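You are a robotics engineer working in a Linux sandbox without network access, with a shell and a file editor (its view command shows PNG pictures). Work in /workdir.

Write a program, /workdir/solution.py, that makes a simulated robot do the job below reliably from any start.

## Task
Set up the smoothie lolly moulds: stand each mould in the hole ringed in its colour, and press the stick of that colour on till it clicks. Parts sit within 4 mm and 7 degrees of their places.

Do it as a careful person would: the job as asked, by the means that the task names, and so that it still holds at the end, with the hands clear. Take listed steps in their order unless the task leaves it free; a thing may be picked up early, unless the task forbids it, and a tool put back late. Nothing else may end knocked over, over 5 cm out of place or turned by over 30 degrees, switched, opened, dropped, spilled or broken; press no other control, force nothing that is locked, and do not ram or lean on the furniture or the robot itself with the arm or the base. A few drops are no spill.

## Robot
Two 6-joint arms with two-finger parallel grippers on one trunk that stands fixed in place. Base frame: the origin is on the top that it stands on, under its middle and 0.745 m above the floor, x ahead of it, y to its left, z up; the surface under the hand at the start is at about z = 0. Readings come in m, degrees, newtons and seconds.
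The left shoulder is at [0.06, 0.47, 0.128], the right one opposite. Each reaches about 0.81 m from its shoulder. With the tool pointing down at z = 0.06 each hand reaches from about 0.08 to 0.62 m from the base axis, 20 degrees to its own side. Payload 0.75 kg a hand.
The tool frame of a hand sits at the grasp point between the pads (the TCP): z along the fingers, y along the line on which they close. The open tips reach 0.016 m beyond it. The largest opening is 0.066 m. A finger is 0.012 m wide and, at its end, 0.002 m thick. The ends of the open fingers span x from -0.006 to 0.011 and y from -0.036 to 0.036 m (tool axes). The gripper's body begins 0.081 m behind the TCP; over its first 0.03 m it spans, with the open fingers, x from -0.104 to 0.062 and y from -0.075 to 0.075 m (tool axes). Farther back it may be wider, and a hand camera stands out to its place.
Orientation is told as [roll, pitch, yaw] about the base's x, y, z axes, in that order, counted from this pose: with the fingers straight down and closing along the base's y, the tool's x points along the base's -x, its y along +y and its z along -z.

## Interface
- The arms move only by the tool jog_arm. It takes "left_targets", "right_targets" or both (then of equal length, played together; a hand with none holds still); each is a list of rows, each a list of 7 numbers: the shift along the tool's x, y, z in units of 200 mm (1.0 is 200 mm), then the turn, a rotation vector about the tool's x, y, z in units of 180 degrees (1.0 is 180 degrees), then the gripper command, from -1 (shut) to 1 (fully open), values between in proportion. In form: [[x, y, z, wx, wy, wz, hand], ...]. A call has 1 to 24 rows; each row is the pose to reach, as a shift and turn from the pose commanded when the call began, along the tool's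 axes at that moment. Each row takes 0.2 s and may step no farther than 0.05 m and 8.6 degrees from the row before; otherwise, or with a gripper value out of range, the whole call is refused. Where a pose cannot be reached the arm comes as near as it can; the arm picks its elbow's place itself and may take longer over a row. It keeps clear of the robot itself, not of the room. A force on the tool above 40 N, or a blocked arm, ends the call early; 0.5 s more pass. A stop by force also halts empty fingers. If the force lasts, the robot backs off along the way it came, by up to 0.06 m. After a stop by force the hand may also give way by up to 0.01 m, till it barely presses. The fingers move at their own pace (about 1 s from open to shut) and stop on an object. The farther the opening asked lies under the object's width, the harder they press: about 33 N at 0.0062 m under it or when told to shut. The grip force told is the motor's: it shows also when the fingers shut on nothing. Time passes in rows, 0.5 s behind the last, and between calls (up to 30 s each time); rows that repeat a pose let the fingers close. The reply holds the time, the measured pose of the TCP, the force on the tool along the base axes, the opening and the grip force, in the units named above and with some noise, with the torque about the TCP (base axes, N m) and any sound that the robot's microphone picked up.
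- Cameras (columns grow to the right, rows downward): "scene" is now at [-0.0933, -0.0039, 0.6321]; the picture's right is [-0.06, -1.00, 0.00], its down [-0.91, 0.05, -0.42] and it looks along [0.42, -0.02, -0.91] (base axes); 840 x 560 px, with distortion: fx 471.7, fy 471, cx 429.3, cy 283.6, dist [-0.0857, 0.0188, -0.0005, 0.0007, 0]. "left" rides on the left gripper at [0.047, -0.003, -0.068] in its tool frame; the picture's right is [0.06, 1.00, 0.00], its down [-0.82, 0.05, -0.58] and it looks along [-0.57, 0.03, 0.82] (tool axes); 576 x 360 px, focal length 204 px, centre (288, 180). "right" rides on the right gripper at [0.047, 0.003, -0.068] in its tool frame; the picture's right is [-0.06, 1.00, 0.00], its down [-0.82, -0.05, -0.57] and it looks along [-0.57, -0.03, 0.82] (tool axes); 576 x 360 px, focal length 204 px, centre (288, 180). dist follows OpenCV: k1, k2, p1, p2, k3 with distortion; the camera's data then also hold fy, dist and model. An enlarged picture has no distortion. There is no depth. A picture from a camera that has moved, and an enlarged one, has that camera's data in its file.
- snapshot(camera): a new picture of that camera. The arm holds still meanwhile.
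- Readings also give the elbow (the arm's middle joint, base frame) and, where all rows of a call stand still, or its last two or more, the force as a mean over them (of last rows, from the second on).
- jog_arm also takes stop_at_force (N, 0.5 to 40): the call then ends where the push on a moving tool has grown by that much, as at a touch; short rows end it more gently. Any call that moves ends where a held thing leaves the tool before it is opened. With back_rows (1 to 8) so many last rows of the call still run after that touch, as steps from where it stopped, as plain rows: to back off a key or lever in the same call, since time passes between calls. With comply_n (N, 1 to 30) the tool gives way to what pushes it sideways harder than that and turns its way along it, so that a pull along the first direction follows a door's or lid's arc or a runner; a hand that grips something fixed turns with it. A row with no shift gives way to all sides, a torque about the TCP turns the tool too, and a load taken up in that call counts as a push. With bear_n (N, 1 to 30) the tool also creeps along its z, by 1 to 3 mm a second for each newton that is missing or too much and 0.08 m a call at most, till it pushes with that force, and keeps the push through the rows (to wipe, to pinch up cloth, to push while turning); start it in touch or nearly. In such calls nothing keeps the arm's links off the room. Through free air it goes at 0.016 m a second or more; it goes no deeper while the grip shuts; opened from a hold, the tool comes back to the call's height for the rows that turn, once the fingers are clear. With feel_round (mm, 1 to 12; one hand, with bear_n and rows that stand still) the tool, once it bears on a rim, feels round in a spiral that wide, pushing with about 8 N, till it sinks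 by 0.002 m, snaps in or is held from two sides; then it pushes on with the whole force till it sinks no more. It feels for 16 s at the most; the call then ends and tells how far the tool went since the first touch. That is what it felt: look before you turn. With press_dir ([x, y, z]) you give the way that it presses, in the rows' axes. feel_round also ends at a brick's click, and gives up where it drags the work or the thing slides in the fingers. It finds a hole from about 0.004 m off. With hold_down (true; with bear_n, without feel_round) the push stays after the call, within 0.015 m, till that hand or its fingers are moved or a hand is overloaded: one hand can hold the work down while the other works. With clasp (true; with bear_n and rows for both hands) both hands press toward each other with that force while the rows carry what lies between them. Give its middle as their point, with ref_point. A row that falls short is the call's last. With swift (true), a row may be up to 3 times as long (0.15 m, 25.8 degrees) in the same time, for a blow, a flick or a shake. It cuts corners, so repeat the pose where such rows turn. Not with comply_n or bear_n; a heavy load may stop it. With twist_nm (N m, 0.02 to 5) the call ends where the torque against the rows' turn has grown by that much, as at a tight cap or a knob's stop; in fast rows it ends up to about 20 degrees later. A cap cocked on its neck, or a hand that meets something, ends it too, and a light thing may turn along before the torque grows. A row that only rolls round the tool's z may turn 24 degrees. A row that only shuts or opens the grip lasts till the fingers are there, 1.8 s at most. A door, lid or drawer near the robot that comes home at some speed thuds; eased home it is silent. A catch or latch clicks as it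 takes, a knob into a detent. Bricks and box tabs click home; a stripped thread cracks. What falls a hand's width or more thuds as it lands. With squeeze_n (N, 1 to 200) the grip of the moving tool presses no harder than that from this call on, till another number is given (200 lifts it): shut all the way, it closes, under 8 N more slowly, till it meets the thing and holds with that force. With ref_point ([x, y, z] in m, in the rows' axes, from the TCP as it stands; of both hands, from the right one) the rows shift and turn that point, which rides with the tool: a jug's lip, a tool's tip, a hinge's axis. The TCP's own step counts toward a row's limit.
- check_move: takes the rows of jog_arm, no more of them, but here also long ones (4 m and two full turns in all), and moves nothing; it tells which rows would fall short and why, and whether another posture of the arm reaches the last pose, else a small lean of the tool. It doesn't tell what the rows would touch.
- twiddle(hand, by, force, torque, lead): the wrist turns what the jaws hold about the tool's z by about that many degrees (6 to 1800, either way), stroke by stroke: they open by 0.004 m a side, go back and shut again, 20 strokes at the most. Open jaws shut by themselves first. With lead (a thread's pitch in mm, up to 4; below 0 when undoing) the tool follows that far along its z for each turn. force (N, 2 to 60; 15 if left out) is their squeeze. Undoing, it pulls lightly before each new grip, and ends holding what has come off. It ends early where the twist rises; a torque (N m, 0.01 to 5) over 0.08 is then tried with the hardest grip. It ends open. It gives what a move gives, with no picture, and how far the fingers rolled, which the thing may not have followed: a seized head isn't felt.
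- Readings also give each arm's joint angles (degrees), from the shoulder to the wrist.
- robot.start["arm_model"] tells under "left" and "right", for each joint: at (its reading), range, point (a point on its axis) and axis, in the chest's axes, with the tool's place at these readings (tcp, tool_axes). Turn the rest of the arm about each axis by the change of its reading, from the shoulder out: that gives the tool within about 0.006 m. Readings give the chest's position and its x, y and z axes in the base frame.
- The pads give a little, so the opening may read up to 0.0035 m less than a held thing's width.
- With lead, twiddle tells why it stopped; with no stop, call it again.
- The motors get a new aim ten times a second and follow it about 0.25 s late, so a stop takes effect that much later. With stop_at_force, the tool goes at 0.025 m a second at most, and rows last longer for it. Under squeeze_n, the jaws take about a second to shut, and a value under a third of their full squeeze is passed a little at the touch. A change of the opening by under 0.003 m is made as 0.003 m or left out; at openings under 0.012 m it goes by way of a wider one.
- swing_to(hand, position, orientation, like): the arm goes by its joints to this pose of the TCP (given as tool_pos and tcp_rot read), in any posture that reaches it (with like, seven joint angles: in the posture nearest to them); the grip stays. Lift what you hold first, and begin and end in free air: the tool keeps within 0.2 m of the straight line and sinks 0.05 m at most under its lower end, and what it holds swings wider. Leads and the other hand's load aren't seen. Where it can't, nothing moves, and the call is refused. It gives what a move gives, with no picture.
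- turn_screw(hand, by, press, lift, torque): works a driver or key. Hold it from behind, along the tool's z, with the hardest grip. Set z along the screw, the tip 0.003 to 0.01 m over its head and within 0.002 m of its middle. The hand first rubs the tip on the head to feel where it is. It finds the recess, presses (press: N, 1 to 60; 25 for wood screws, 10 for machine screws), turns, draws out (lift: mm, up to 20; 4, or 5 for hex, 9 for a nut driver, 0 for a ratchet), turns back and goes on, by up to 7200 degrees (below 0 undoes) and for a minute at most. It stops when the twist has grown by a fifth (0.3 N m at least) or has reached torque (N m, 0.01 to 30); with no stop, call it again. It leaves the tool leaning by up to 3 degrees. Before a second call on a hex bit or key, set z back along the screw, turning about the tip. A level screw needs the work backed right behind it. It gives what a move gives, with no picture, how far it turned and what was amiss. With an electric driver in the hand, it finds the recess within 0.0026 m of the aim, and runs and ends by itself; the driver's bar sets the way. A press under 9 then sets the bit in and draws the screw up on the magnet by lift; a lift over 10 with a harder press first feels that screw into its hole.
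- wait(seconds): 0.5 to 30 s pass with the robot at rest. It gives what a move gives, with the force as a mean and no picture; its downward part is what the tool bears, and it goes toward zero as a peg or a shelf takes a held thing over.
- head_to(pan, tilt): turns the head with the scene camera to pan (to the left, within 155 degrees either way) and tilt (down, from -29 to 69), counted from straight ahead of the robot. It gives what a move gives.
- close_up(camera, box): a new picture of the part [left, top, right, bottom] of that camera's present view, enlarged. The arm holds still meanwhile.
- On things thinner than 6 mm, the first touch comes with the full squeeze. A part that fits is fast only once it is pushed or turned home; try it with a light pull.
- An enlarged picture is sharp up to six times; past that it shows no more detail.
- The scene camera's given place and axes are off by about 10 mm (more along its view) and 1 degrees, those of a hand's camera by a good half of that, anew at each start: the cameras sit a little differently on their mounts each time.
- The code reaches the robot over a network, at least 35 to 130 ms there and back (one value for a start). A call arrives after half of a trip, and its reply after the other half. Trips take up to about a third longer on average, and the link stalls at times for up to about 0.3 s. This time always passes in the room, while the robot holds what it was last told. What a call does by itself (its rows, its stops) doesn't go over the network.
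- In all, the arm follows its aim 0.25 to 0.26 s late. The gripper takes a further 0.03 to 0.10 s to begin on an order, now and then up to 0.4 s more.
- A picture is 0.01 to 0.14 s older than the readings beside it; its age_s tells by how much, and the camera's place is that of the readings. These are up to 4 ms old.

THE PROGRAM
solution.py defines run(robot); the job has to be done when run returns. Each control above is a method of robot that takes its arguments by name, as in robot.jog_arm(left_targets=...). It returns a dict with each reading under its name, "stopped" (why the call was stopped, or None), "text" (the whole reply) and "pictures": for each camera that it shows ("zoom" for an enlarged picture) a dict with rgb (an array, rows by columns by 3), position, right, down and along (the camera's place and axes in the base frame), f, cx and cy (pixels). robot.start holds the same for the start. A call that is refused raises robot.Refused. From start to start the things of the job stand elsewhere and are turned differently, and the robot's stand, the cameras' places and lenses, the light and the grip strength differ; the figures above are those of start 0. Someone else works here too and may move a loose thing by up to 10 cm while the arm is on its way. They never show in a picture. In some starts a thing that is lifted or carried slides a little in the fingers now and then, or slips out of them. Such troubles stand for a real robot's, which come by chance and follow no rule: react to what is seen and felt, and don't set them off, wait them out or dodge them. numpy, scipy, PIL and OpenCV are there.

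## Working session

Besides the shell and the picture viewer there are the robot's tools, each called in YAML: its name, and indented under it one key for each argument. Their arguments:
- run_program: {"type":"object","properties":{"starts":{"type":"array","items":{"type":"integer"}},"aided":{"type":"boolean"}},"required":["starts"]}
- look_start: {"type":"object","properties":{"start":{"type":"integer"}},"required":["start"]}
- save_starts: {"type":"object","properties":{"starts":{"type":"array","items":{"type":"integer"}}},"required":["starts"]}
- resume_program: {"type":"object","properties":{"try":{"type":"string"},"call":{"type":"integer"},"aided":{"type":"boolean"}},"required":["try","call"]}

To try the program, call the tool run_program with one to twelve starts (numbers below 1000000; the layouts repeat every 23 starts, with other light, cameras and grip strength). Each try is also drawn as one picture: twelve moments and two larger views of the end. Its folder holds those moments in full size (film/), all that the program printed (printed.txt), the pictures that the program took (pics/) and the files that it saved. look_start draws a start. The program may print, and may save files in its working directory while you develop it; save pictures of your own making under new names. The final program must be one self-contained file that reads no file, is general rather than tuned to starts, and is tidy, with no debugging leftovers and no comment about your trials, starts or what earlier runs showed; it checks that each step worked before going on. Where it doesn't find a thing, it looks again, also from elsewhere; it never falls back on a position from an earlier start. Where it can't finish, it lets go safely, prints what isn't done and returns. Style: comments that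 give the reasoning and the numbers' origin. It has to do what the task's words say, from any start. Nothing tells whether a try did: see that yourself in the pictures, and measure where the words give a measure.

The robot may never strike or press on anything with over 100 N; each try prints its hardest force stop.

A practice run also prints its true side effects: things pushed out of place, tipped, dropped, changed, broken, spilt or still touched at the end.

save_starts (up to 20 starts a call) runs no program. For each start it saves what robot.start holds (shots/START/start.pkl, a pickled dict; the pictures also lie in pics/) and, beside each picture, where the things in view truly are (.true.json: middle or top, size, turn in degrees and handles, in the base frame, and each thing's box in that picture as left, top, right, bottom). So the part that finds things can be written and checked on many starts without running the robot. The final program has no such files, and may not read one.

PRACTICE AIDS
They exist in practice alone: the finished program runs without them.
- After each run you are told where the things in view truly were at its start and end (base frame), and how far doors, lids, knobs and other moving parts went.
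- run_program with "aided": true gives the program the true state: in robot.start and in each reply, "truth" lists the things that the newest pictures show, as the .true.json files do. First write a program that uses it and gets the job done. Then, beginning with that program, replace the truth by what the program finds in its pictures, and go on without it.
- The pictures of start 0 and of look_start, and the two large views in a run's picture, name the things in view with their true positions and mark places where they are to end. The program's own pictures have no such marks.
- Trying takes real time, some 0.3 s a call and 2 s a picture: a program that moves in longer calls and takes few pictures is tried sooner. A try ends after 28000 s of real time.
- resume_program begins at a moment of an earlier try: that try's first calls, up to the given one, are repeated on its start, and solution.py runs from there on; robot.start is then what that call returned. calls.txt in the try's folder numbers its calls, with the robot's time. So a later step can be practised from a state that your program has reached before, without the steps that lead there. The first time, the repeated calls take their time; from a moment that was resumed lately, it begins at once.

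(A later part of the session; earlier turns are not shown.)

```bash
cd /workdir && cat src/a_base.py src/b_things.py src/c_kin.py
```

```text
import itertools
import math

import cv2
import numpy as np
from scipy.optimize import least_squares, linear_sum_assignment
from scipy.spatial.transform import Rotation


# --------------------------------------------------------------------------
# Poses are 4 x 4 matrices; a_b takes coordinates in frame b to frame a.
# --------------------------------------------------------------------------

UP = np.array([0.0, 0.0, 1.0])


def frame(rot=None, pos=(0.0, 0.0, 0.0)):
    pose = np.eye(4)
    if rot is not None:
        pose[:3, :3] = rot
    pose[:3, 3] = pos
    return pose


def inverse(pose):
    return frame(pose[:3, :3].T, -pose[:3, :3].T @ pose[:3, 3])


def apply(pose, points):
    return np.asarray(points) @ pose[:3, :3].T + pose[:3, 3]


def turn(vector):
    """The rotation matrix of a rotation vector (radians)."""
    return cv2.Rodrigues(np.asarray(vector, float).reshape(3, 1))[0]


def turn_vector(rot):
    return Rotation.from_matrix(rot).as_rotvec()


def unit(vector):
    return np.asarray(vector, float) / max(np.linalg.norm(vector), 1e-12)


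def angle_between(a, b):
    return math.degrees(math.acos(np.clip(unit(a) @ unit(b), -1.0, 1.0)))


def swing(a, b):
    """The smallest rotation that takes direction a to direction b."""
    axis = np.cross(a, b)
    if np.linalg.norm(axis) < 1e-9:
        axis = np.cross(a, [0.6, 0.8, 0.0])
    return turn(unit(axis) * math.radians(angle_between(a, b)))


def yawed(degrees):
    return turn(UP * math.radians(degrees))


def shifted(pose, shift):
    return frame(pose[:3, :3], pose[:3, 3] + shift)


def circle(radius, z, count=48):
    a = np.arange(count) * 2 * math.pi / count
    return np.c_[radius * np.cos(a), radius * np.sin(a), np.full(count, z)]


# --------------------------------------------------------------------------
# The things of the job. Sizes are in metres, measured in enlarged pictures.
# --------------------------------------------------------------------------

BOARD_TOP = 0.012
BOARD_HALF = (0.13, 0.31)
LEAFLET_HALF_WIDTH, LEAFLET_LENGTH, LEAFLET_LEAN = 0.21, 0.303, 29.2
STAND_TOP = 0.062
STAND_HALF = (0.070, 0.106)
HOLE_PITCH = 0.068
RING_RADIUS = 0.0255

MOULD_LENGTH = 0.086
COLLAR_RADIUS, COLLAR_HEIGHT = 0.021, 0.008
NECK_RADIUS, FOOT_RADIUS, MOUTH_RADIUS = 0.019, 0.0135, 0.017

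TRAY_RADIUS, TRAY_HEIGHT = 0.0245, 0.0035
HANDLE_HALF, HANDLE_TOP = (0.0055, 0.0085), 0.045
PLUG_RADIUS, PLUG_DEPTH = 0.0165, 0.0067
BLADE_HALF, BLADE_DEPTH = (0.0015, 0.006), 0.061
RACK_TOP, RACK_MARGIN = 0.077, 0.032


def box_distance(points, centre, half):
    beyond = np.abs(points - centre) - half
    return np.linalg.norm(np.maximum(beyond, 0), axis=1) + np.minimum(beyond.max(axis=1), 0)


def cone_distance(points, low, high, low_radius, high_radius):
    z = points[:, 2]
    radial = np.hypot(points[:, 0], points[:, 1]) - np.interp(z, (low, high), (low_radius, high_radius))
    axial = np.maximum(low - z, z - high)
    return np.hypot(np.maximum(radial, 0), np.maximum(axial, 0)) + np.minimum(np.maximum(radial, axial), 0)


def room(points, things, enough=0.03):
    """Each point's distance to the nearest of the things, up to what is enough."""
    enough = np.broadcast_to(enough, len(points))[:, None]
    distance = enough[:, 0].copy()
    for thing in things:
        local = (points - thing.pose[:3, 3]) @ thing.pose[:3, :3]
        near = ((local > thing.bounds[0] - enough) & (local < thing.bounds[1] + enough)).all(axis=1)
        if near.any():
            distance[near] = np.minimum(distance[near], thing.distance(local[near]))
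    return distance


def rounded_bar(half, low, high, radius):
    """Corner points of a bar along z whose long edges and top are rounded."""
    points = []
    for z, shrink in ((low, 0), (high - radius, 0), (high - 0.3 * radius, 0.3 * radius), (high, radius)):
        arc = circle(radius - shrink, z, 16)
        side = np.sign(circle(1, 0, 16) + circle(1, 0, 16)[np.r_[1:16, 0]])
        points.append(arc + side * [half[0] - radius, half[1] - radius, 0])
    return np.vstack(points)


class Block:
    """A plain box that the hands keep clear of."""

    def __init__(self, pose, low, high):
        self.pose, self.bounds = pose, np.array([low, high])

    def distance(self, local):
        return box_distance(local, self.bounds.mean(axis=0), (self.bounds[1] - self.bounds[0]) / 2)


class Sheet(Block):
    """A block with a pale rectangular face: the drying board or the leaflet."""

    def __init__(self, pose, low, high, face):
        super().__init__(pose, low, high)
        self.face = np.array(face, float)

    def edges(self, view, pose):
        return [silhouette(view, pose, [self.face], "paper", 6.0)]


def board_at(pose):
    """Origin on the table under its middle."""
    x, y = BOARD_HALF
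    return Sheet(pose, (-x, -y, -0.02), (x, y, BOARD_TOP),
                 [(i * x, j * y, z) for i in (-1, 1) for j in (-1, 1) for z in (0.004, BOARD_TOP)])


def leaflet_at(pose):
    """Origin in the middle of its lower edge, z up its face, x to its back, where its prop is."""
    y = LEAFLET_HALF_WIDTH
    return Sheet(pose, (-0.002, -y, -0.1), (0.2, y, LEAFLET_LENGTH),
                 [(0, j * y, z) for j in (-1, 1) for z in (0.003, LEAFLET_LENGTH)])


class Post:
    """An upright round part of the robot that the hands keep clear of."""

    def __init__(self, pose, radius, height):
        self.pose, self.bounds = pose, np.array([[-radius, -radius, 0], [radius, radius, height]])

    def distance(self, local):
        return cone_distance(local, 0, self.bounds[1, 2], self.bounds[1, 0], self.bounds[1, 0])


class Stand(Block):
    """Origin in the middle of the top plate, y along the rows of holes."""

    def __init__(self, pose, holes):
        super().__init__(pose, (-STAND_HALF[0], -STAND_HALF[1], BOARD_TOP - STAND_TOP), STAND_HALF + (0,))
        self.holes = holes

    def edges(self, view, pose):
        return [silhouette(view, pose, [circle(RING_RADIUS, 0) + hole], colour, 4.0)
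                for colour, hole in self.holes.items()]


class Mould:
    """Origin in the middle of the mouth, z out of the mouth."""

    kind, squeeze = "mould", 20

    def __init__(self, colour, pose=None):
        self.colour, self.pose = colour, pose
        self.bounds = np.array([[-COLLAR_RADIUS, -COLLAR_RADIUS, -MOULD_LENGTH], [COLLAR_RADIUS, COLLAR_RADIUS, 0]])
        self.pieces = [np.vstack([circle(COLLAR_RADIUS, 0), circle(COLLAR_RADIUS, -COLLAR_HEIGHT)]),
                       np.vstack([circle(NECK_RADIUS, -COLLAR_HEIGHT), circle(FOOT_RADIUS, -MOULD_LENGTH)])]

    # Ways to rest on a level surface: the axis's angle from upright and the origin's height.
    # On its side it lies on its collar and its foot, so the taper lifts the mouth by 5.5 degrees.
    rests = ((0.0, MOULD_LENGTH), (84.5, COLLAR_RADIUS + 0.0007))
    middle = np.array([0, 0, -0.04])
    grips = ((-0.006, 0.042), (-0.035, 0.035), (-0.06, 0.031))  # places along the axis and widths; the collar is best

    def distance(self, local):
        return cone_distance(local, -MOULD_LENGTH, 0, FOOT_RADIUS, COLLAR_RADIUS + 0.0005)

    def edges(self, view, pose):
        edges = [silhouette(view, pose, self.pieces, self.colour)]
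        if angle_between(view.pose[:3, 3] - pose[:3, 3], pose[:3, 2]) < 72:
            points, normals, _ = rim_of(view, apply(pose, circle(MOUTH_RADIUS, 0)), 3.0)
            edges.append(Edge(points, -normals, self.colour, shade=True))
        return edges


class Stick:
    """Origin under the middle of the drip tray, z along the handle, x across its broad faces."""

    kind, squeeze = "stick", 200

    def __init__(self, colour, pose=None):
        self.colour, self.pose = colour, pose
        self.bounds = np.array([[-TRAY_RADIUS, -TRAY_RADIUS, -BLADE_DEPTH], [TRAY_RADIUS, TRAY_RADIUS, HANDLE_TOP]])
        self.pieces = [np.vstack([circle(TRAY_RADIUS, 0), circle(TRAY_RADIUS, TRAY_HEIGHT)]),
                       rounded_bar(HANDLE_HALF, TRAY_HEIGHT, HANDLE_TOP, 0.0035),
                       np.vstack([circle(PLUG_RADIUS, 0, 24), circle(PLUG_RADIUS, -PLUG_DEPTH, 24)]),
                       rounded_bar(BLADE_HALF, PLUG_DEPTH, BLADE_DEPTH, 0.001) * [1, 1, -1]]

    # It hangs in a socket on its plug, or lies on the tray's rim and on its handle or its blade.
    rests = ((0.0, PLUG_DEPTH), (114.0, TRAY_RADIUS * 0.93), (69.0, TRAY_RADIUS * 0.93))
    middle = np.array([0, 0, 0.008])
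    grips = ((0.023, 0.017),)  # so low on the handle that the fingertips end 3 mm over the tray

    def distance(self, local):
        return np.minimum.reduce([
            cone_distance(local, 0, TRAY_HEIGHT, TRAY_RADIUS, TRAY_RADIUS),
            box_distance(local, (0, 0, HANDLE_TOP / 2), HANDLE_HALF + (HANDLE_TOP / 2,)),
            box_distance(local, (0, 0, -BLADE_DEPTH / 2), BLADE_HALF + (BLADE_DEPTH / 2,))])

    def edges(self, view, pose):
        sunk = pose[2, 2] > 0.9 and pose[2, 3] < 0.105  # plug and blade are in the rack or in a mould
        return [silhouette(view, pose, self.pieces[:2] if sunk else self.pieces, self.colour)]


class Fingers:
    """The open fingertips as the hand's camera sees them, in the tool's frame."""

    def __init__(self, opening):
        # Per finger: the flank's ridge, the end of the tip, and the far edge of the gripping face.
        near, far = np.array([0.0077, opening / 2, 0.0163]), np.array([-0.0021, opening / 2, 0.0163])
        ridge, face = np.array([0.205, 0.424, -1]), np.array([-0.356, 0.097, -1])
        corner = near + [0, 0.002, 0]
        lines = [np.linspace(corner + 0.002 * ridge, corner + 0.028 * ridge, 24),
                 np.linspace(0.85 * near + 0.15 * far, 0.15 * near + 0.85 * far, 8),
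                 np.linspace(far + 0.002 * face, far + 0.04 * face, 24)]
        body = np.array([near, far, corner, corner + 0.065 * ridge, far + 0.07 * face,
                         corner + 0.065 * ridge + [-0.03, 0.05, 0]])
        self.lines = lines + [line * [1, -1, 1] for line in lines]
        self.bodies = [body, body * [1, -1, 1]]

    def edges(self, view, pose):
        normals = []
        for line, side in zip(self.lines, (1, -1, -1, -1, 1, 1)):
            ends = view.project(apply(pose, line[[0, -1]]))
            normals.append(np.tile(unit(ends[1] - ends[0])[::-1] * [side, -side], (len(line), 1)))
        return [Edge(apply(pose, np.vstack(self.lines)), np.vstack(normals), "dark")]


# --------------------------------------------------------------------------
# The arm's geometry, from robot.start["arm_model"].
# --------------------------------------------------------------------------

def angle_about(axis, a, b):
    """The turn about the axis, in degrees, that takes a to the side of b."""
    sine = (axis[0] * (a[1] * b[2] - a[2] * b[1]) + axis[1] * (a[2] * b[0] - a[0] * b[2])
            + axis[2] * (a[0] * b[1] - a[1] * b[0]))
    return math.degrees(math.atan2(sine, a @ b - (a @ axis) * (b @ axis)))


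class Chain:
    """Forward and inverse kinematics of one arm, in degrees."""

    def __init__(self, model, chest):
        self.used = [i for i, axis in enumerate(model["axis"]) if np.linalg.norm(axis) > 0.5]
        self.at = np.array(model["at"])[self.used]
        self.limits = np.array(model["range"])[self.used]
        self.points = apply(chest, np.array(model["point"])[self.used])
        self.axes = np.array([chest[:3, :3] @ unit(model["axis"][i]) for i in self.used])
        u, _, v = np.linalg.svd(np.array(model["tool_axes"]).T)
        self.tool = chest @ frame(u @ v, model["tcp"])

    def turned(self, joint, degrees):
        return turn(self.axes[joint] * math.radians(degrees))

    def forward(self, joints):
        """The tool's pose, and each joint's point and axis."""
        pose = np.eye(4)
        points, axes = np.empty((6, 3)), np.empty((6, 3))
        for i, change in enumerate(joints - self.at):
            points[i], axes[i] = apply(pose, self.points[i]), pose[:3, :3] @ self.axes[i]
            rot = self.turned(i, change)
            pose = pose @ frame(rot, self.points[i] - rot @ self.points[i])
        return pose @ self.tool, points, axes

    def pose(self, joints):
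        return self.forward(joints)[0]

    def solve(self, target):
        """The joints for a pose, elbow up and wrist bent down as at the start; None if out of reach.

        The last three axes meet in the wrist, so its place fixes the first three joints.
        """
        shoulder, elbow, wrist = self.points[[1, 2, 4]]
        motion = target @ inverse(self.tool)
        goal = apply(motion, wrist) - shoulder
        upper, fore = elbow - shoulder, wrist - elbow
        cosine = (goal @ goal - upper @ upper - fore @ fore) / (2 * math.sqrt((upper @ upper) * (fore @ fore)))
        if abs(cosine) >= 1:
            return None
        bend = angle_about(self.axes[2], upper, fore)
        waist = angle_about(self.axes[0], wrist - shoulder, goal)
        fold = math.copysign(math.degrees(math.acos(cosine)), bend) - bend
        first, third = self.turned(0, waist), self.turned(2, fold)
        lift = angle_about(self.axes[1], upper + third @ fore, first.T @ goal)
        rest = (first @ self.turned(1, lift) @ third).T @ motion[:3, :3]
        roll_axis, pitch_axis, spin_axis = self.axes[3:]
        pointing = rest @ spin_axis
        pitch = angle_between(roll_axis, pointing) - angle_about(pitch_axis, roll_axis, spin_axis)
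        fifth = self.turned(4, pitch)
        roll = angle_about(roll_axis, fifth @ spin_axis, pointing)
        spin = angle_about(spin_axis, pitch_axis, (self.turned(3, roll) @ fifth).T @ rest @ pitch_axis)
        return (self.at + [waist, lift, fold, roll, pitch, spin] + 180) % 360 - 180
```

```bash
cd /workdir && cat src/d_vision.py src/e_arm.py
```

```text
# --------------------------------------------------------------------------
# Seeing: a thing's known outline is laid over a picture and moved until it
# lies on the colour edges. That gives its pose without any depth picture.
# --------------------------------------------------------------------------

# Each plastic lies on one ray in the plane of log colour ratios, whatever the
# shading. Per colour: the ray's angle, how sharply it is told from its
# neighbours, and the chroma at which it counts not at all and in full. Orange
# shares its ray with wood and differs by chroma alone.
PLASTICS = {
    "purple": (305, 0.8, 0.05, 0.30),
    "blue": (236, 1.2, 0.12, 0.45),
    "green": (142, 0.8, 0.05, 0.35),
    "yellow": (82, 3.0, 0.10, 0.70),
    "orange": (59, 2.5, 0.10, 1.00),
    "red": (30, 2.0, 0.15, 0.65),
}
COLOURS = list(PLASTICS)  # the order in which the leaflet lists them
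TINTS = dict(PLASTICS, dark=(0, 0, 0.15, 0.4), paper=(0, 0, 0.1, 0.35))


def tintness(rgb, tint):
    """How far each pixel lies along a plastic's ray, or how "dark" or like "paper" it is."""
    log = np.log(rgb + 8)
    if tint == "dark":
        return 0.4 * (5.2 - log.max(axis=-1))
    a = (log[..., 0] - log[..., 1]) * 0.7071
    b = (log[..., 0] + log[..., 1] - 2 * log[..., 2]) * 0.4082
    if tint == "paper":
        return 0.6 - np.hypot(a, b) - np.maximum(4.6 - log[..., 1], 0)
    angle, sharp = TINTS[tint][:2]
    cos, sin = math.cos(math.radians(angle)), math.sin(math.radians(angle))
    along, across = a * cos + b * sin, np.abs(b * cos - a * sin)
    return along - sharp * np.maximum(across - 0.07 * np.abs(along) - 0.02, 0)


def likeness(value, tint):
    """A tintness as a share from 0 (not that tint) to 1 (surely)."""
    none, full = TINTS[tint][2:]
    return np.clip((value - none) / (full - none), 0, 1)


class View:
    """A picture with its lens and the pose of its camera."""

    def __init__(self, picture):
        self.rgb = cv2.GaussianBlur(picture["rgb"].astype(np.float32), (0, 0), 0.8)
        self.height, self.width = self.rgb.shape[:2]
        self.focal = np.array([picture["f"], picture.get("fy", picture["f"])])
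        # cx, cy count from the picture's corner, array indices from a pixel's middle.
        self.centre = np.array([picture["cx"], picture["cy"]]) - 0.5
        self.dist = picture.get("dist")
        u, _, v = np.linalg.svd(np.array([picture["right"], picture["down"], picture["along"]]).T)
        self.told = frame(u @ v, picture["position"])
        self.pose = self.told
        self.blinds = []  # convex polygons of the picture that the fingers cover
        self.maps = {}

    def project(self, points):
        local = (points - self.pose[:3, 3]) @ self.pose[:3, :3]
        flat = local[..., :2] / np.maximum(local[..., 2:], 0.004)
        if self.dist is not None:
            k1, k2, p1, p2, k3 = self.dist
            x, y = np.moveaxis(np.clip(flat, -2, 2), -1, 0)
            r = x * x + y * y
            gain = 1 + r * (k1 + r * (k2 + r * k3))
            flat = np.stack([x * gain + 2 * p1 * x * y + p2 * (r + 2 * x * x),
                             y * gain + 2 * p2 * x * y + p1 * (r + 2 * y * y)], -1)
        return flat * self.focal + self.centre

    def point_at(self, pixel, height):
        """Where the ray through a pixel meets the level plane at that height."""
        flat = (np.asarray(pixel, float) - self.centre) / self.focal
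        if self.dist is not None:
            flat = cv2.undistortPoints(flat.reshape(1, 1, 2), np.eye(3), np.array(self.dist))[0, 0]
        ray = self.pose[:3, :3] @ np.r_[flat, 1.0]
        return self.pose[:3, 3] + ray * (height - self.pose[2, 3]) / min(ray[2], -0.05)

    def scale(self, pose):
        """Pixels to the metre at the distance of that pose."""
        return self.focal[0] / max((pose[:3, 3] - self.pose[:3, 3]) @ self.pose[:3, 2], 0.05)

    def shows(self, pixels):
        seen = ((pixels > 3) & (pixels < [self.width - 4, self.height - 4])).all(axis=-1)
        for blind in self.blinds:
            seen &= ~within(blind, pixels, 4.0)
        return seen

    def map(self, tint):
        if tint not in self.maps:
            self.maps[tint] = cv2.GaussianBlur(likeness(tintness(self.rgb, tint), tint), (0, 0), 1.0)
        return self.maps[tint]

    def sample(self, tint, pixels):
        index = np.rint(pixels).astype(int)
        return self.map(tint)[np.clip(index[..., 1], 0, self.height - 1),
                              np.clip(index[..., 0], 0, self.width - 1)]


def hull_of(pixels):
    return cv2.convexHull(pixels.astype(np.float32), returnPoints=False).ravel()


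def sides_of(polygon):
    """Lengths and outward normals of a convex polygon's sides."""
    sides = np.roll(polygon, -1, axis=0) - polygon
    lengths = np.maximum(np.linalg.norm(sides, axis=1), 1e-9)
    return lengths, np.c_[sides[:, 1], -sides[:, 0]] / lengths[:, None]


def within(polygon, pixels, margin=0.0):
    normals = sides_of(polygon)[1]
    return (pixels @ normals.T - (polygon * normals).sum(axis=1)).max(axis=-1) < margin


class Edge:
    """Points on one edge of a thing, with normals in the picture that point out of its tint.

    A shade edge has the tint on both sides and is darker where the normals point.
    """

    def __init__(self, points, normals, tint, shade=False):
        self.points, self.normals, self.tint, self.shade = points, normals, tint, shade

    def only(self, keep):
        return Edge(self.points[keep], self.normals[keep], self.tint, self.shade)


def rim_of(view, points, spacing):
    """Evenly spaced points round the outline of a convex piece, their normals, the outline."""
    pixels = view.project(points)
    order = hull_of(pixels)
    points, polygon = points[order], pixels[order]
    lengths, normals = sides_of(polygon)
    ends = np.cumsum(lengths)
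    count = int(np.clip(ends[-1] / spacing, 8, 200))
    along = (np.arange(count) + 0.5) * ends[-1] / count
    side = np.searchsorted(ends, along)
    rest = ((ends[side] - along) / lengths[side])[:, None]
    return points[side] * rest + np.roll(points, -1, axis=0)[side] * (1 - rest), normals[side], polygon


def silhouette(view, pose, pieces, tint, spacing=3.0):
    """The outer edge of a thing that is made of convex pieces."""
    rims = [rim_of(view, apply(pose, piece), spacing) for piece in pieces]
    all_points, all_normals = [], []
    for i, (points, normals, _) in enumerate(rims):
        beside = view.project(points) + 2 * normals
        keep = np.ones(len(points), bool)
        for j, other in enumerate(rims):
            if j != i:
                keep &= ~within(other[2], beside)
        all_points.append(points[keep])
        all_normals.append(normals[keep])
    return Edge(np.vstack(all_points), np.vstack(all_normals), tint)


def find_edge(view, edge, pixels, reach):
    """Along each normal: how far off the picture's edge lies, and how clear it is (0 to 1)."""
    steps = np.arange(-reach - 4, reach + 4.01, 0.5)
    grid = pixels[:, None] + edge.normals[:, None] * steps[:, None]
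    along = (edge.normals[:, ::-1] * [1.2, -1.2])[:, None]
    rgb = sum(cv2.remap(view.rgb, (grid + side * along).astype(np.float32), None, cv2.INTER_LINEAR,
                        borderMode=cv2.BORDER_REPLICATE) for side in (-1, 0, 1)) / 3
    slope = np.zeros(rgb.shape[:2])
    slope[:, 1:-1] = np.linalg.norm(rgb[:, 2:] - rgb[:, :-2], axis=2)
    value = cv2.blur(np.clip(tintness(rgb, edge.tint), -0.2, TINTS[edge.tint][3] + 0.1), (3, 1))
    inner, outer = np.roll(value, 5, axis=1), np.roll(value, -5, axis=1)
    if edge.shade:
        light = np.log(rgb.sum(axis=2) + 20)
        drop = np.clip((np.roll(light, 4, axis=1) - np.roll(light, -4, axis=1)) / 0.25, 0, 1) * np.clip(outer / 0.1, 0, 1)
    else:
        # Glossy sides mirror the grey board and keep little of their colour, so a small drop counts.
        drop = np.clip((inner - outer) / 0.15, 0, 1) * (1 - 0.5 * likeness(outer, edge.tint))
    drop *= np.clip(inner / 0.1, 0, 1) * (0.65 + 0.35 * likeness(inner, edge.tint))
    peak = (slope >= np.roll(slope, 1, axis=1)) & (slope > np.roll(slope, -1, axis=1)) & (np.abs(steps) <= reach)
    clear = peak * slope / (slope + 3) * drop
    best = np.clip(np.argmax(clear * np.exp(-0.5 * (steps / reach) ** 2), axis=1), 1, len(steps) - 2)
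    row = np.arange(len(best))
    a, b, c = slope[row, best - 1], slope[row, best], slope[row, best + 1]
    offset = steps[best] + 0.25 * np.clip((a - c) / np.minimum(a - 2 * b + c, -1e-3), -1, 1)
    return offset, clear[row, best]


def visible_edges(view, thing, pose, others=()):
    """The thing's edges at that pose, without what is off the picture or behind others."""
    edges = [edge.only(view.shows(view.project(edge.points))) for edge in thing.edges(view, pose)]
    edges = [edge for edge in edges if len(edge.points)]
    if others and edges:
        points = np.vstack([edge.points for edge in edges])
        towards = view.pose[:3, 3] - points
        length = np.linalg.norm(towards, axis=1, keepdims=True)
        # Things are at most 0.13 m tall, so only the last 0.16 m of a ray can be blocked.
        rays = points[:, None] + (towards * np.minimum(1, 0.16 / length))[:, None] * np.linspace(0.03, 1, 36)[:, None]
        free = room(rays.reshape(-1, 3), others, 0.002).reshape(len(points), -1).min(axis=1) > 0.0015
        parts = np.split(free, np.cumsum([len(edge.points) for edge in edges])[:-1])
        edges = [edge.only(part) for edge, part in zip(edges, parts) if part.any()]
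    return edges


def slide_onto(view, thing, pose, others, reach):
    """Shifts the thing across the picture, by up to the reach, to where its outline has the best contrast."""
    scale = view.scale(pose)
    reach *= scale
    grid = np.linspace(-reach, reach, 2 * int(min(reach / 1.5, 16)) + 1)
    shifts = np.stack(np.meshgrid(grid, grid), -1).reshape(-1, 1, 2)
    total, count = np.zeros(len(shifts)), 0
    for edge in visible_edges(view, thing, pose, others):
        if not edge.shade:
            pixels, out = view.project(edge.points[::2]) + shifts, edge.normals[::2] * max(2.5, reach / 12)
            total += (view.sample(edge.tint, pixels - out) - view.sample(edge.tint, pixels + out)).sum(axis=1)
            count += len(out)
    best = np.argmax(total * (1 - 0.1 * (shifts[:, 0] ** 2).sum(axis=1) / reach ** 2))
    return shifted(pose, view.pose[:3, :2] @ shifts[best, 0] / scale), total[best] / max(count, 20)


class Fit:
    """A fitted pose, the share of the outline that lay on an edge, and how many points did."""

    def __init__(self, pose, quality, count, information):
        self.pose, self.quality, self.count, self.information = pose, quality, count, information

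    def good(self, quality=0.5, count=30):
        return self.quality >= quality and self.count >= count


def fit(views, thing, prior, spread, others=(), start=None, reach=0.006):
    """Robust least squares of the outline on the pictures' edges.

    spread says how far the thing may be from the prior pose: tilt and yaw in
    degrees, level shift and height in metres. Edges are sought within the reach
    at first and ever nearer from then on. An edge point counts as good to
    1.5 pixels only, as neighbours share their errors.
    """
    tilt, yaw, level, height = spread
    stiffness = 1 / np.r_[np.radians([tilt, tilt, yaw]), level, level, height] ** 2
    pose = prior if start is None else start
    reaches = [np.clip(reach * views[-1].scale(pose), 4, 24)]
    while reaches[-1] > 2:
        reaches.append(max(reaches[-1] * 0.65, 2))
    for reach in reaches + [2]:
        rows, offsets, weights = [np.zeros((0, 6))], [np.zeros(0)], [np.zeros(0)]
        for view in views:
            for edge in visible_edges(view, thing, pose, others):
                pixels = view.project(edge.points)
                offset, weight = find_edge(view, edge, pixels, reach)
                moved = view.project(edge.points + 1e-5 * np.eye(3)[:, None])
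                gradient = (((moved - pixels) * edge.normals).sum(axis=2) / 1e-5).T
                rows.append(np.c_[np.cross(edge.points - pose[:3, 3], gradient), gradient])
                offsets.append(offset)
                weights.append(weight)
        rows, offsets, weights = np.vstack(rows), np.concatenate(offsets), np.concatenate(weights)
        drift = np.r_[turn_vector(pose[:3, :3] @ prior[:3, :3].T), pose[:3, 3] - prior[:3, 3]]
        step = np.zeros(6)
        for scale in (0.6, 0.4, 0.25, 0.25):
            weight = weights / (1 + ((offsets - rows @ step) / (scale * reach)) ** 2) ** 2 / 1.5 ** 2
            information = rows.T @ (rows * weight[:, None])
            step = np.linalg.solve(information + np.diag(stiffness), rows.T @ (weight * offsets) - stiffness * drift)
        pose = frame(turn(step[:3]) @ pose[:3, :3], pose[:3, 3] + step[3:])
    count = int(((weights > 0.2) & (np.abs(offsets - rows @ step) < 1.2)).sum())
    return Fit(pose, count / max(len(weights), 1), count, information)


# --------------------------------------------------------------------------
# Moving an arm whose joints stick and whose readings are off.
# --------------------------------------------------------------------------

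POINTING_DOWN = np.diag([-1.0, 1.0, -1.0])
FULL_OPENING = 0.066
SHUT = 0.0


class Setback(Exception):
    """A step did not go as planned; the job goes on from a fresh look."""


def aimed(heading, lean=0.0):
    """A tool that points down, camera behind, leaning its fingers forward along the heading."""
    return yawed(heading) @ turn([0, -math.radians(lean), 0]) @ POINTING_DOWN


def small_motion(values):
    """A pose from three degrees and three millimetres."""
    return frame(turn(np.radians(values[:3])), np.asarray(values[3:]) / 1000)


class Link:
    """The robot, and its newest readings."""

    def __init__(self, robot):
        self.robot, self.reading = robot, robot.start

    def call(self, name, **arguments):
        try:
            reply = getattr(self.robot, name)(**arguments)
        except self.robot.Refused as refusal:
            raise Setback(f"{name} was refused: {refusal}")
        if "left_tool_pos" in reply:
            self.reading = reply
        return reply

    def picture(self, camera, box=None):
        if box is None:
            return View(self.call("snapshot", camera=camera)["pictures"][camera])
        return View(self.call("close_up", camera=camera, box=[int(v) for v in box])["pictures"]["zoom"])


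class Arm:
    """One arm. Poses given to it and told by it are true ones, once it is calibrated."""

    def __init__(self, link, side):
        start = link.robot.start
        self.link, self.side = link, side
        self.chain = Chain(start["arm_model"][side], frame(np.array(start["chest axes"]).T, start["chest position"]))
        self.shoulder = self.chain.points[1]
        self.limits = self.chain.limits + [3, -3]
        self.limits[0] = -60, 74  # check_move: beyond -65 and 76 degrees the waist meets the arm's foot
        self.limits[[2, 4], 0] = 26, 12  # a straight elbow or wrist cannot steer
        self.lens = View(start["pictures"][side])
        self.told_mount = inverse(self.told_pose()) @ self.lens.told
        self.mount = self.told_mount
        self.set_errors(np.zeros(18))
        self.lag = np.zeros(6)  # how far each joint's aim lies beyond the joint
        self.aim_opening = self.opening
        self.calibrated = False
        self.held = self.hold = self.held_width = None  # the part in the fingers, its pose in the tool's frame

    def set_errors(self, errors):
        """Six joint zeros, then how the arm's foot and how its hand sit off their told places."""
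        self.errors, self.zeros = errors, errors[:6]
        self.foot = frame(None, self.shoulder) @ small_motion(errors[6:12]) @ frame(None, -self.shoulder)
        self.tip = small_motion(errors[12:])

    def told_pose(self):
        reading = self.link.reading
        rot = Rotation.from_euler("xyz", reading[self.side + "_tcp_rot"], degrees=True).as_matrix()
        return frame(rot @ POINTING_DOWN, reading[self.side + "_tool_pos"])

    @property
    def joints(self):
        """The joint readings, refined by the tool's pose, which is told more finely."""
        told = np.array(self.link.reading[self.side + "_joint angles"])[self.chain.used]
        fine = self.chain.solve(self.told_pose())
        return fine if fine is not None and np.abs(fine - told).max() < 1.0 else told

    @property
    def opening(self):
        return self.link.reading[self.side + "_width"]

    @property
    def pose(self):
        return self.pose_at(self.joints)

    def pose_at(self, joints):
        return self.foot @ self.chain.pose(joints + self.zeros) @ self.tip

    def solve(self, pose):
        """Joints for a pose, well inside their ranges, elbow and wrist not stretched; or None."""
        joints = self.chain.solve(inverse(self.foot) @ pose @ inverse(self.tip))
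        if joints is None:
            return None
        joints = joints - self.zeros
        return joints if (joints > self.limits[:, 0]).all() and (joints < self.limits[:, 1]).all() else None

    def permits(self, path):
        """Whether the robot's own guard against self-collision lets the arm through these postures."""
        base, rows, before = inverse(self.told_pose()), [], np.zeros(3)
        for index in np.unique(np.linspace(0, len(path) - 1, 24).astype(int)):
            step = base @ self.chain.pose(path[index])
            spin = turn_vector(step[:3, :3])
            # Past half a turn, the rotation vector has to go on the way it began.
            before = min((spin, spin - 2 * math.pi * unit(spin)), key=lambda vector: np.linalg.norm(vector - before))
            rows.append(np.r_[step[:3, 3] / 0.2, before / math.pi, 1].tolist())
        return "fall short" not in self.link.call("check_move", **{self.side + "_targets": rows})["text"]

    def seen_from(self, view, pose):
        """Puts a picture's camera where it is with the hand at that pose, and masks the fingers."""
        view.pose, view.blinds = pose @ self.mount, []
        for body in Fingers(self.opening).bodies:
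            pixels = view.project(apply(pose, body))
            view.blinds.append(pixels[hull_of(pixels)])
        return view

    def look(self):
        """A picture from the hand; the thing that it holds is put where the hand is."""
        pose = self.pose
        if self.held:
            self.held.pose = pose @ self.hold
        return self.seen_from(self.link.picture(self.side), pose)

    def find_mount(self, views):
        """The fingers' outline in the hand's pictures shows where the camera sits on the hand."""
        for view in views:
            view.pose, view.blinds = self.told_mount, []
        fingers, fits = Fingers(self.opening), []
        for view in views[:3]:
            tries = [slide_onto(view, fingers, frame(None, (0, 0, z)), (), 0.011) for z in np.linspace(-0.014, 0.014, 8)]
            start = max(tries, key=lambda attempt: attempt[1])[0]
            fits.append(fit(views, fingers, np.eye(4), (0.5, 0.5, 0.006, 0.006), start=start, reach=0.005))
        best = max(fits, key=lambda found: found.quality)
        if best.good(0.6):
            self.mount = inverse(best.pose) @ self.told_mount
        return best.good(0.6)

    def slack(self, joints):
        """How far each joint's aim must lead before friction lets go, in degrees.

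        Four fifths of what slow back-and-forth moves measure, so that corrections
        never overshoot. The shoulder's friction grows with the arm's reach.
        """
        wrist = self.chain.forward(joints)[1][4] - self.shoulder
        return np.array([0.10, 0.1 + 1.3 * math.hypot(wrist[0], wrist[1]), 0.28, 0.08, 0.13, 0.08])

    def jog(self, poses, base, **options):
        """One call: told poses as rows that count from the pose now commanded."""
        grip = float(np.clip(2 * self.aim_opening / FULL_OPENING - 1, -1, 1))
        steps = [inverse(base) @ pose for pose in poses]
        rows = [np.r_[step[:3, 3] / 0.2, turn_vector(step[:3, :3]) / math.pi, grip].tolist() for step in steps]
        return self.link.call("jog_arm", **{self.side + "_targets": rows}, **options)

    def follow(self, path, **options):
        """Goes through a list of joint postures, leading each moving joint by its friction."""
        for first in range(0, len(path), 22):
            start, lead = self.joints, self.lag
            before, aims = start, []
            for joints in path[first:first + 22]:
                change = joints - before
                lead = np.where(np.abs(change) > 0.02, np.sign(change) * self.slack(joints), lead)
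                aims.append(joints + lead)
                before = joints
            poses = [self.chain.pose(aim) for aim in aims]
            reply = self.jog(poses + poses[-1:], self.chain.pose(start + self.lag), **options)
            now = self.joints
            slack = self.slack(now)
            pulled = (now - start) * np.sign(lead) > 0.15
            self.lag = np.where(pulled, lead, np.clip(aims[-1] - now, -slack, slack))
            if reply["stopped"]:
                self.lag = np.zeros(6)
                raise Setback(f"the {self.side} arm was stopped: {reply['stopped']}")
            if np.linalg.norm(self.chain.pose(now)[:3, 3] - self.chain.pose(before)[:3, 3]) > 0.035:
                raise Setback(f"the {self.side} arm fell short of its aim")
        return reply

    def line(self, start, joints, end, step):
        """Joint postures along a straight line between two poses, or None."""
        shift, spin = end[:3, 3] - start[:3, 3], turn_vector(end[:3, :3] @ start[:3, :3].T)
        count = int(max(np.linalg.norm(shift) / step, math.degrees(np.linalg.norm(spin)) / 5)) + 1
        path = []
        for share in np.arange(1, count + 1) / count:
            after = self.solve(frame(turn(spin * share) @ start[:3, :3], start[:3, 3] + shift * share))
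            if after is None or np.abs(after - joints).max() > 30:
                return None
            path.append(after)
            joints = after
        return path

    def glide(self, pose, step=0.015, **options):
        path = self.line(self.pose, self.joints, pose, step)
        if path is None:
            raise Setback(f"the {self.side} arm cannot reach that way")
        return self.follow(path, **options)

    def settle(self, pose, point=(0, 0, 0), level=0.0006, height=0.0015, rounds=5):
        """Creeps up on a pose till the given point of the tool is that near its place."""
        for _ in range(rounds):
            joints, now = self.joints, self.pose
            miss = apply(pose, point) - apply(now, point)
            spin = turn_vector(pose[:3, :3] @ now[:3, :3].T)
            if math.hypot(miss[0], miss[1]) < level and abs(miss[2]) < height and np.linalg.norm(spin) < 0.02:
                break
            _, points, axes = self.chain.forward(joints)
            weights = 1 / np.r_[level, level, height, 0.015, 0.015, 0.015]
            jacobian = np.r_[np.cross(axes, apply(now, point) - points).T, axes.T] * math.radians(1) * weights[:, None]
            wanted = np.r_[miss, spin] * weights
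            # A joint that has to turn back through its friction lands less surely, so it is
            # left out of a small correction if the others can make up for it.
            step = np.linalg.solve(jacobian.T @ jacobian + 0.05 * np.eye(6), jacobian.T @ wanted)
            cost = 0.3 + 8 * np.abs(np.sign(step) * self.slack(joints) - self.lag) ** 2 / (0.05 + step ** 2)
            if np.linalg.norm(miss) < 0.005:
                step = np.linalg.solve(jacobian.T @ jacobian + np.diag(cost), jacobian.T @ wanted)
            step[np.abs(step) < 0.03] = 0
            count = int(max(np.linalg.norm(miss) / 0.015, np.abs(step).max() / 3)) + 1
            self.follow([joints + step * (i + 1) / count for i in range(count)])
        return apply(pose, point) - apply(self.pose, point)

    def grip(self, opening, rows=3, **options):
        self.aim_opening = opening
        return self.jog([np.eye(4)] * rows, np.eye(4), **options)

    def calibrate(self, sightings):
        """Fits the errors to (joints, true camera pose, information about it, its centre) sightings.

        Priors: joint zeros 3 degrees (the readings are off by 2 to 6), the foot as
        much as the scene camera that fixed the world's frame, the hand very little.
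        """
        spread = np.r_[[3.0] * 6, [0.7] * 3, [8.0] * 3, [0.4] * 3, [1.0] * 3]

        def misses(errors):
            self.set_errors(errors)
            parts = [errors / spread]
            for joints, camera, weight, centre in sightings:
                off = self.pose_at(joints) @ self.mount @ inverse(camera)
                parts.append(weight @ np.r_[turn_vector(off[:3, :3]), apply(off, centre) - centre])
            return np.concatenate(parts)

        result = least_squares(misses, self.errors, loss="soft_l1", f_scale=2.0, x_scale=spread)
        return np.abs(misses(result.x)[18:]).reshape(-1, 6).max(axis=1)
```

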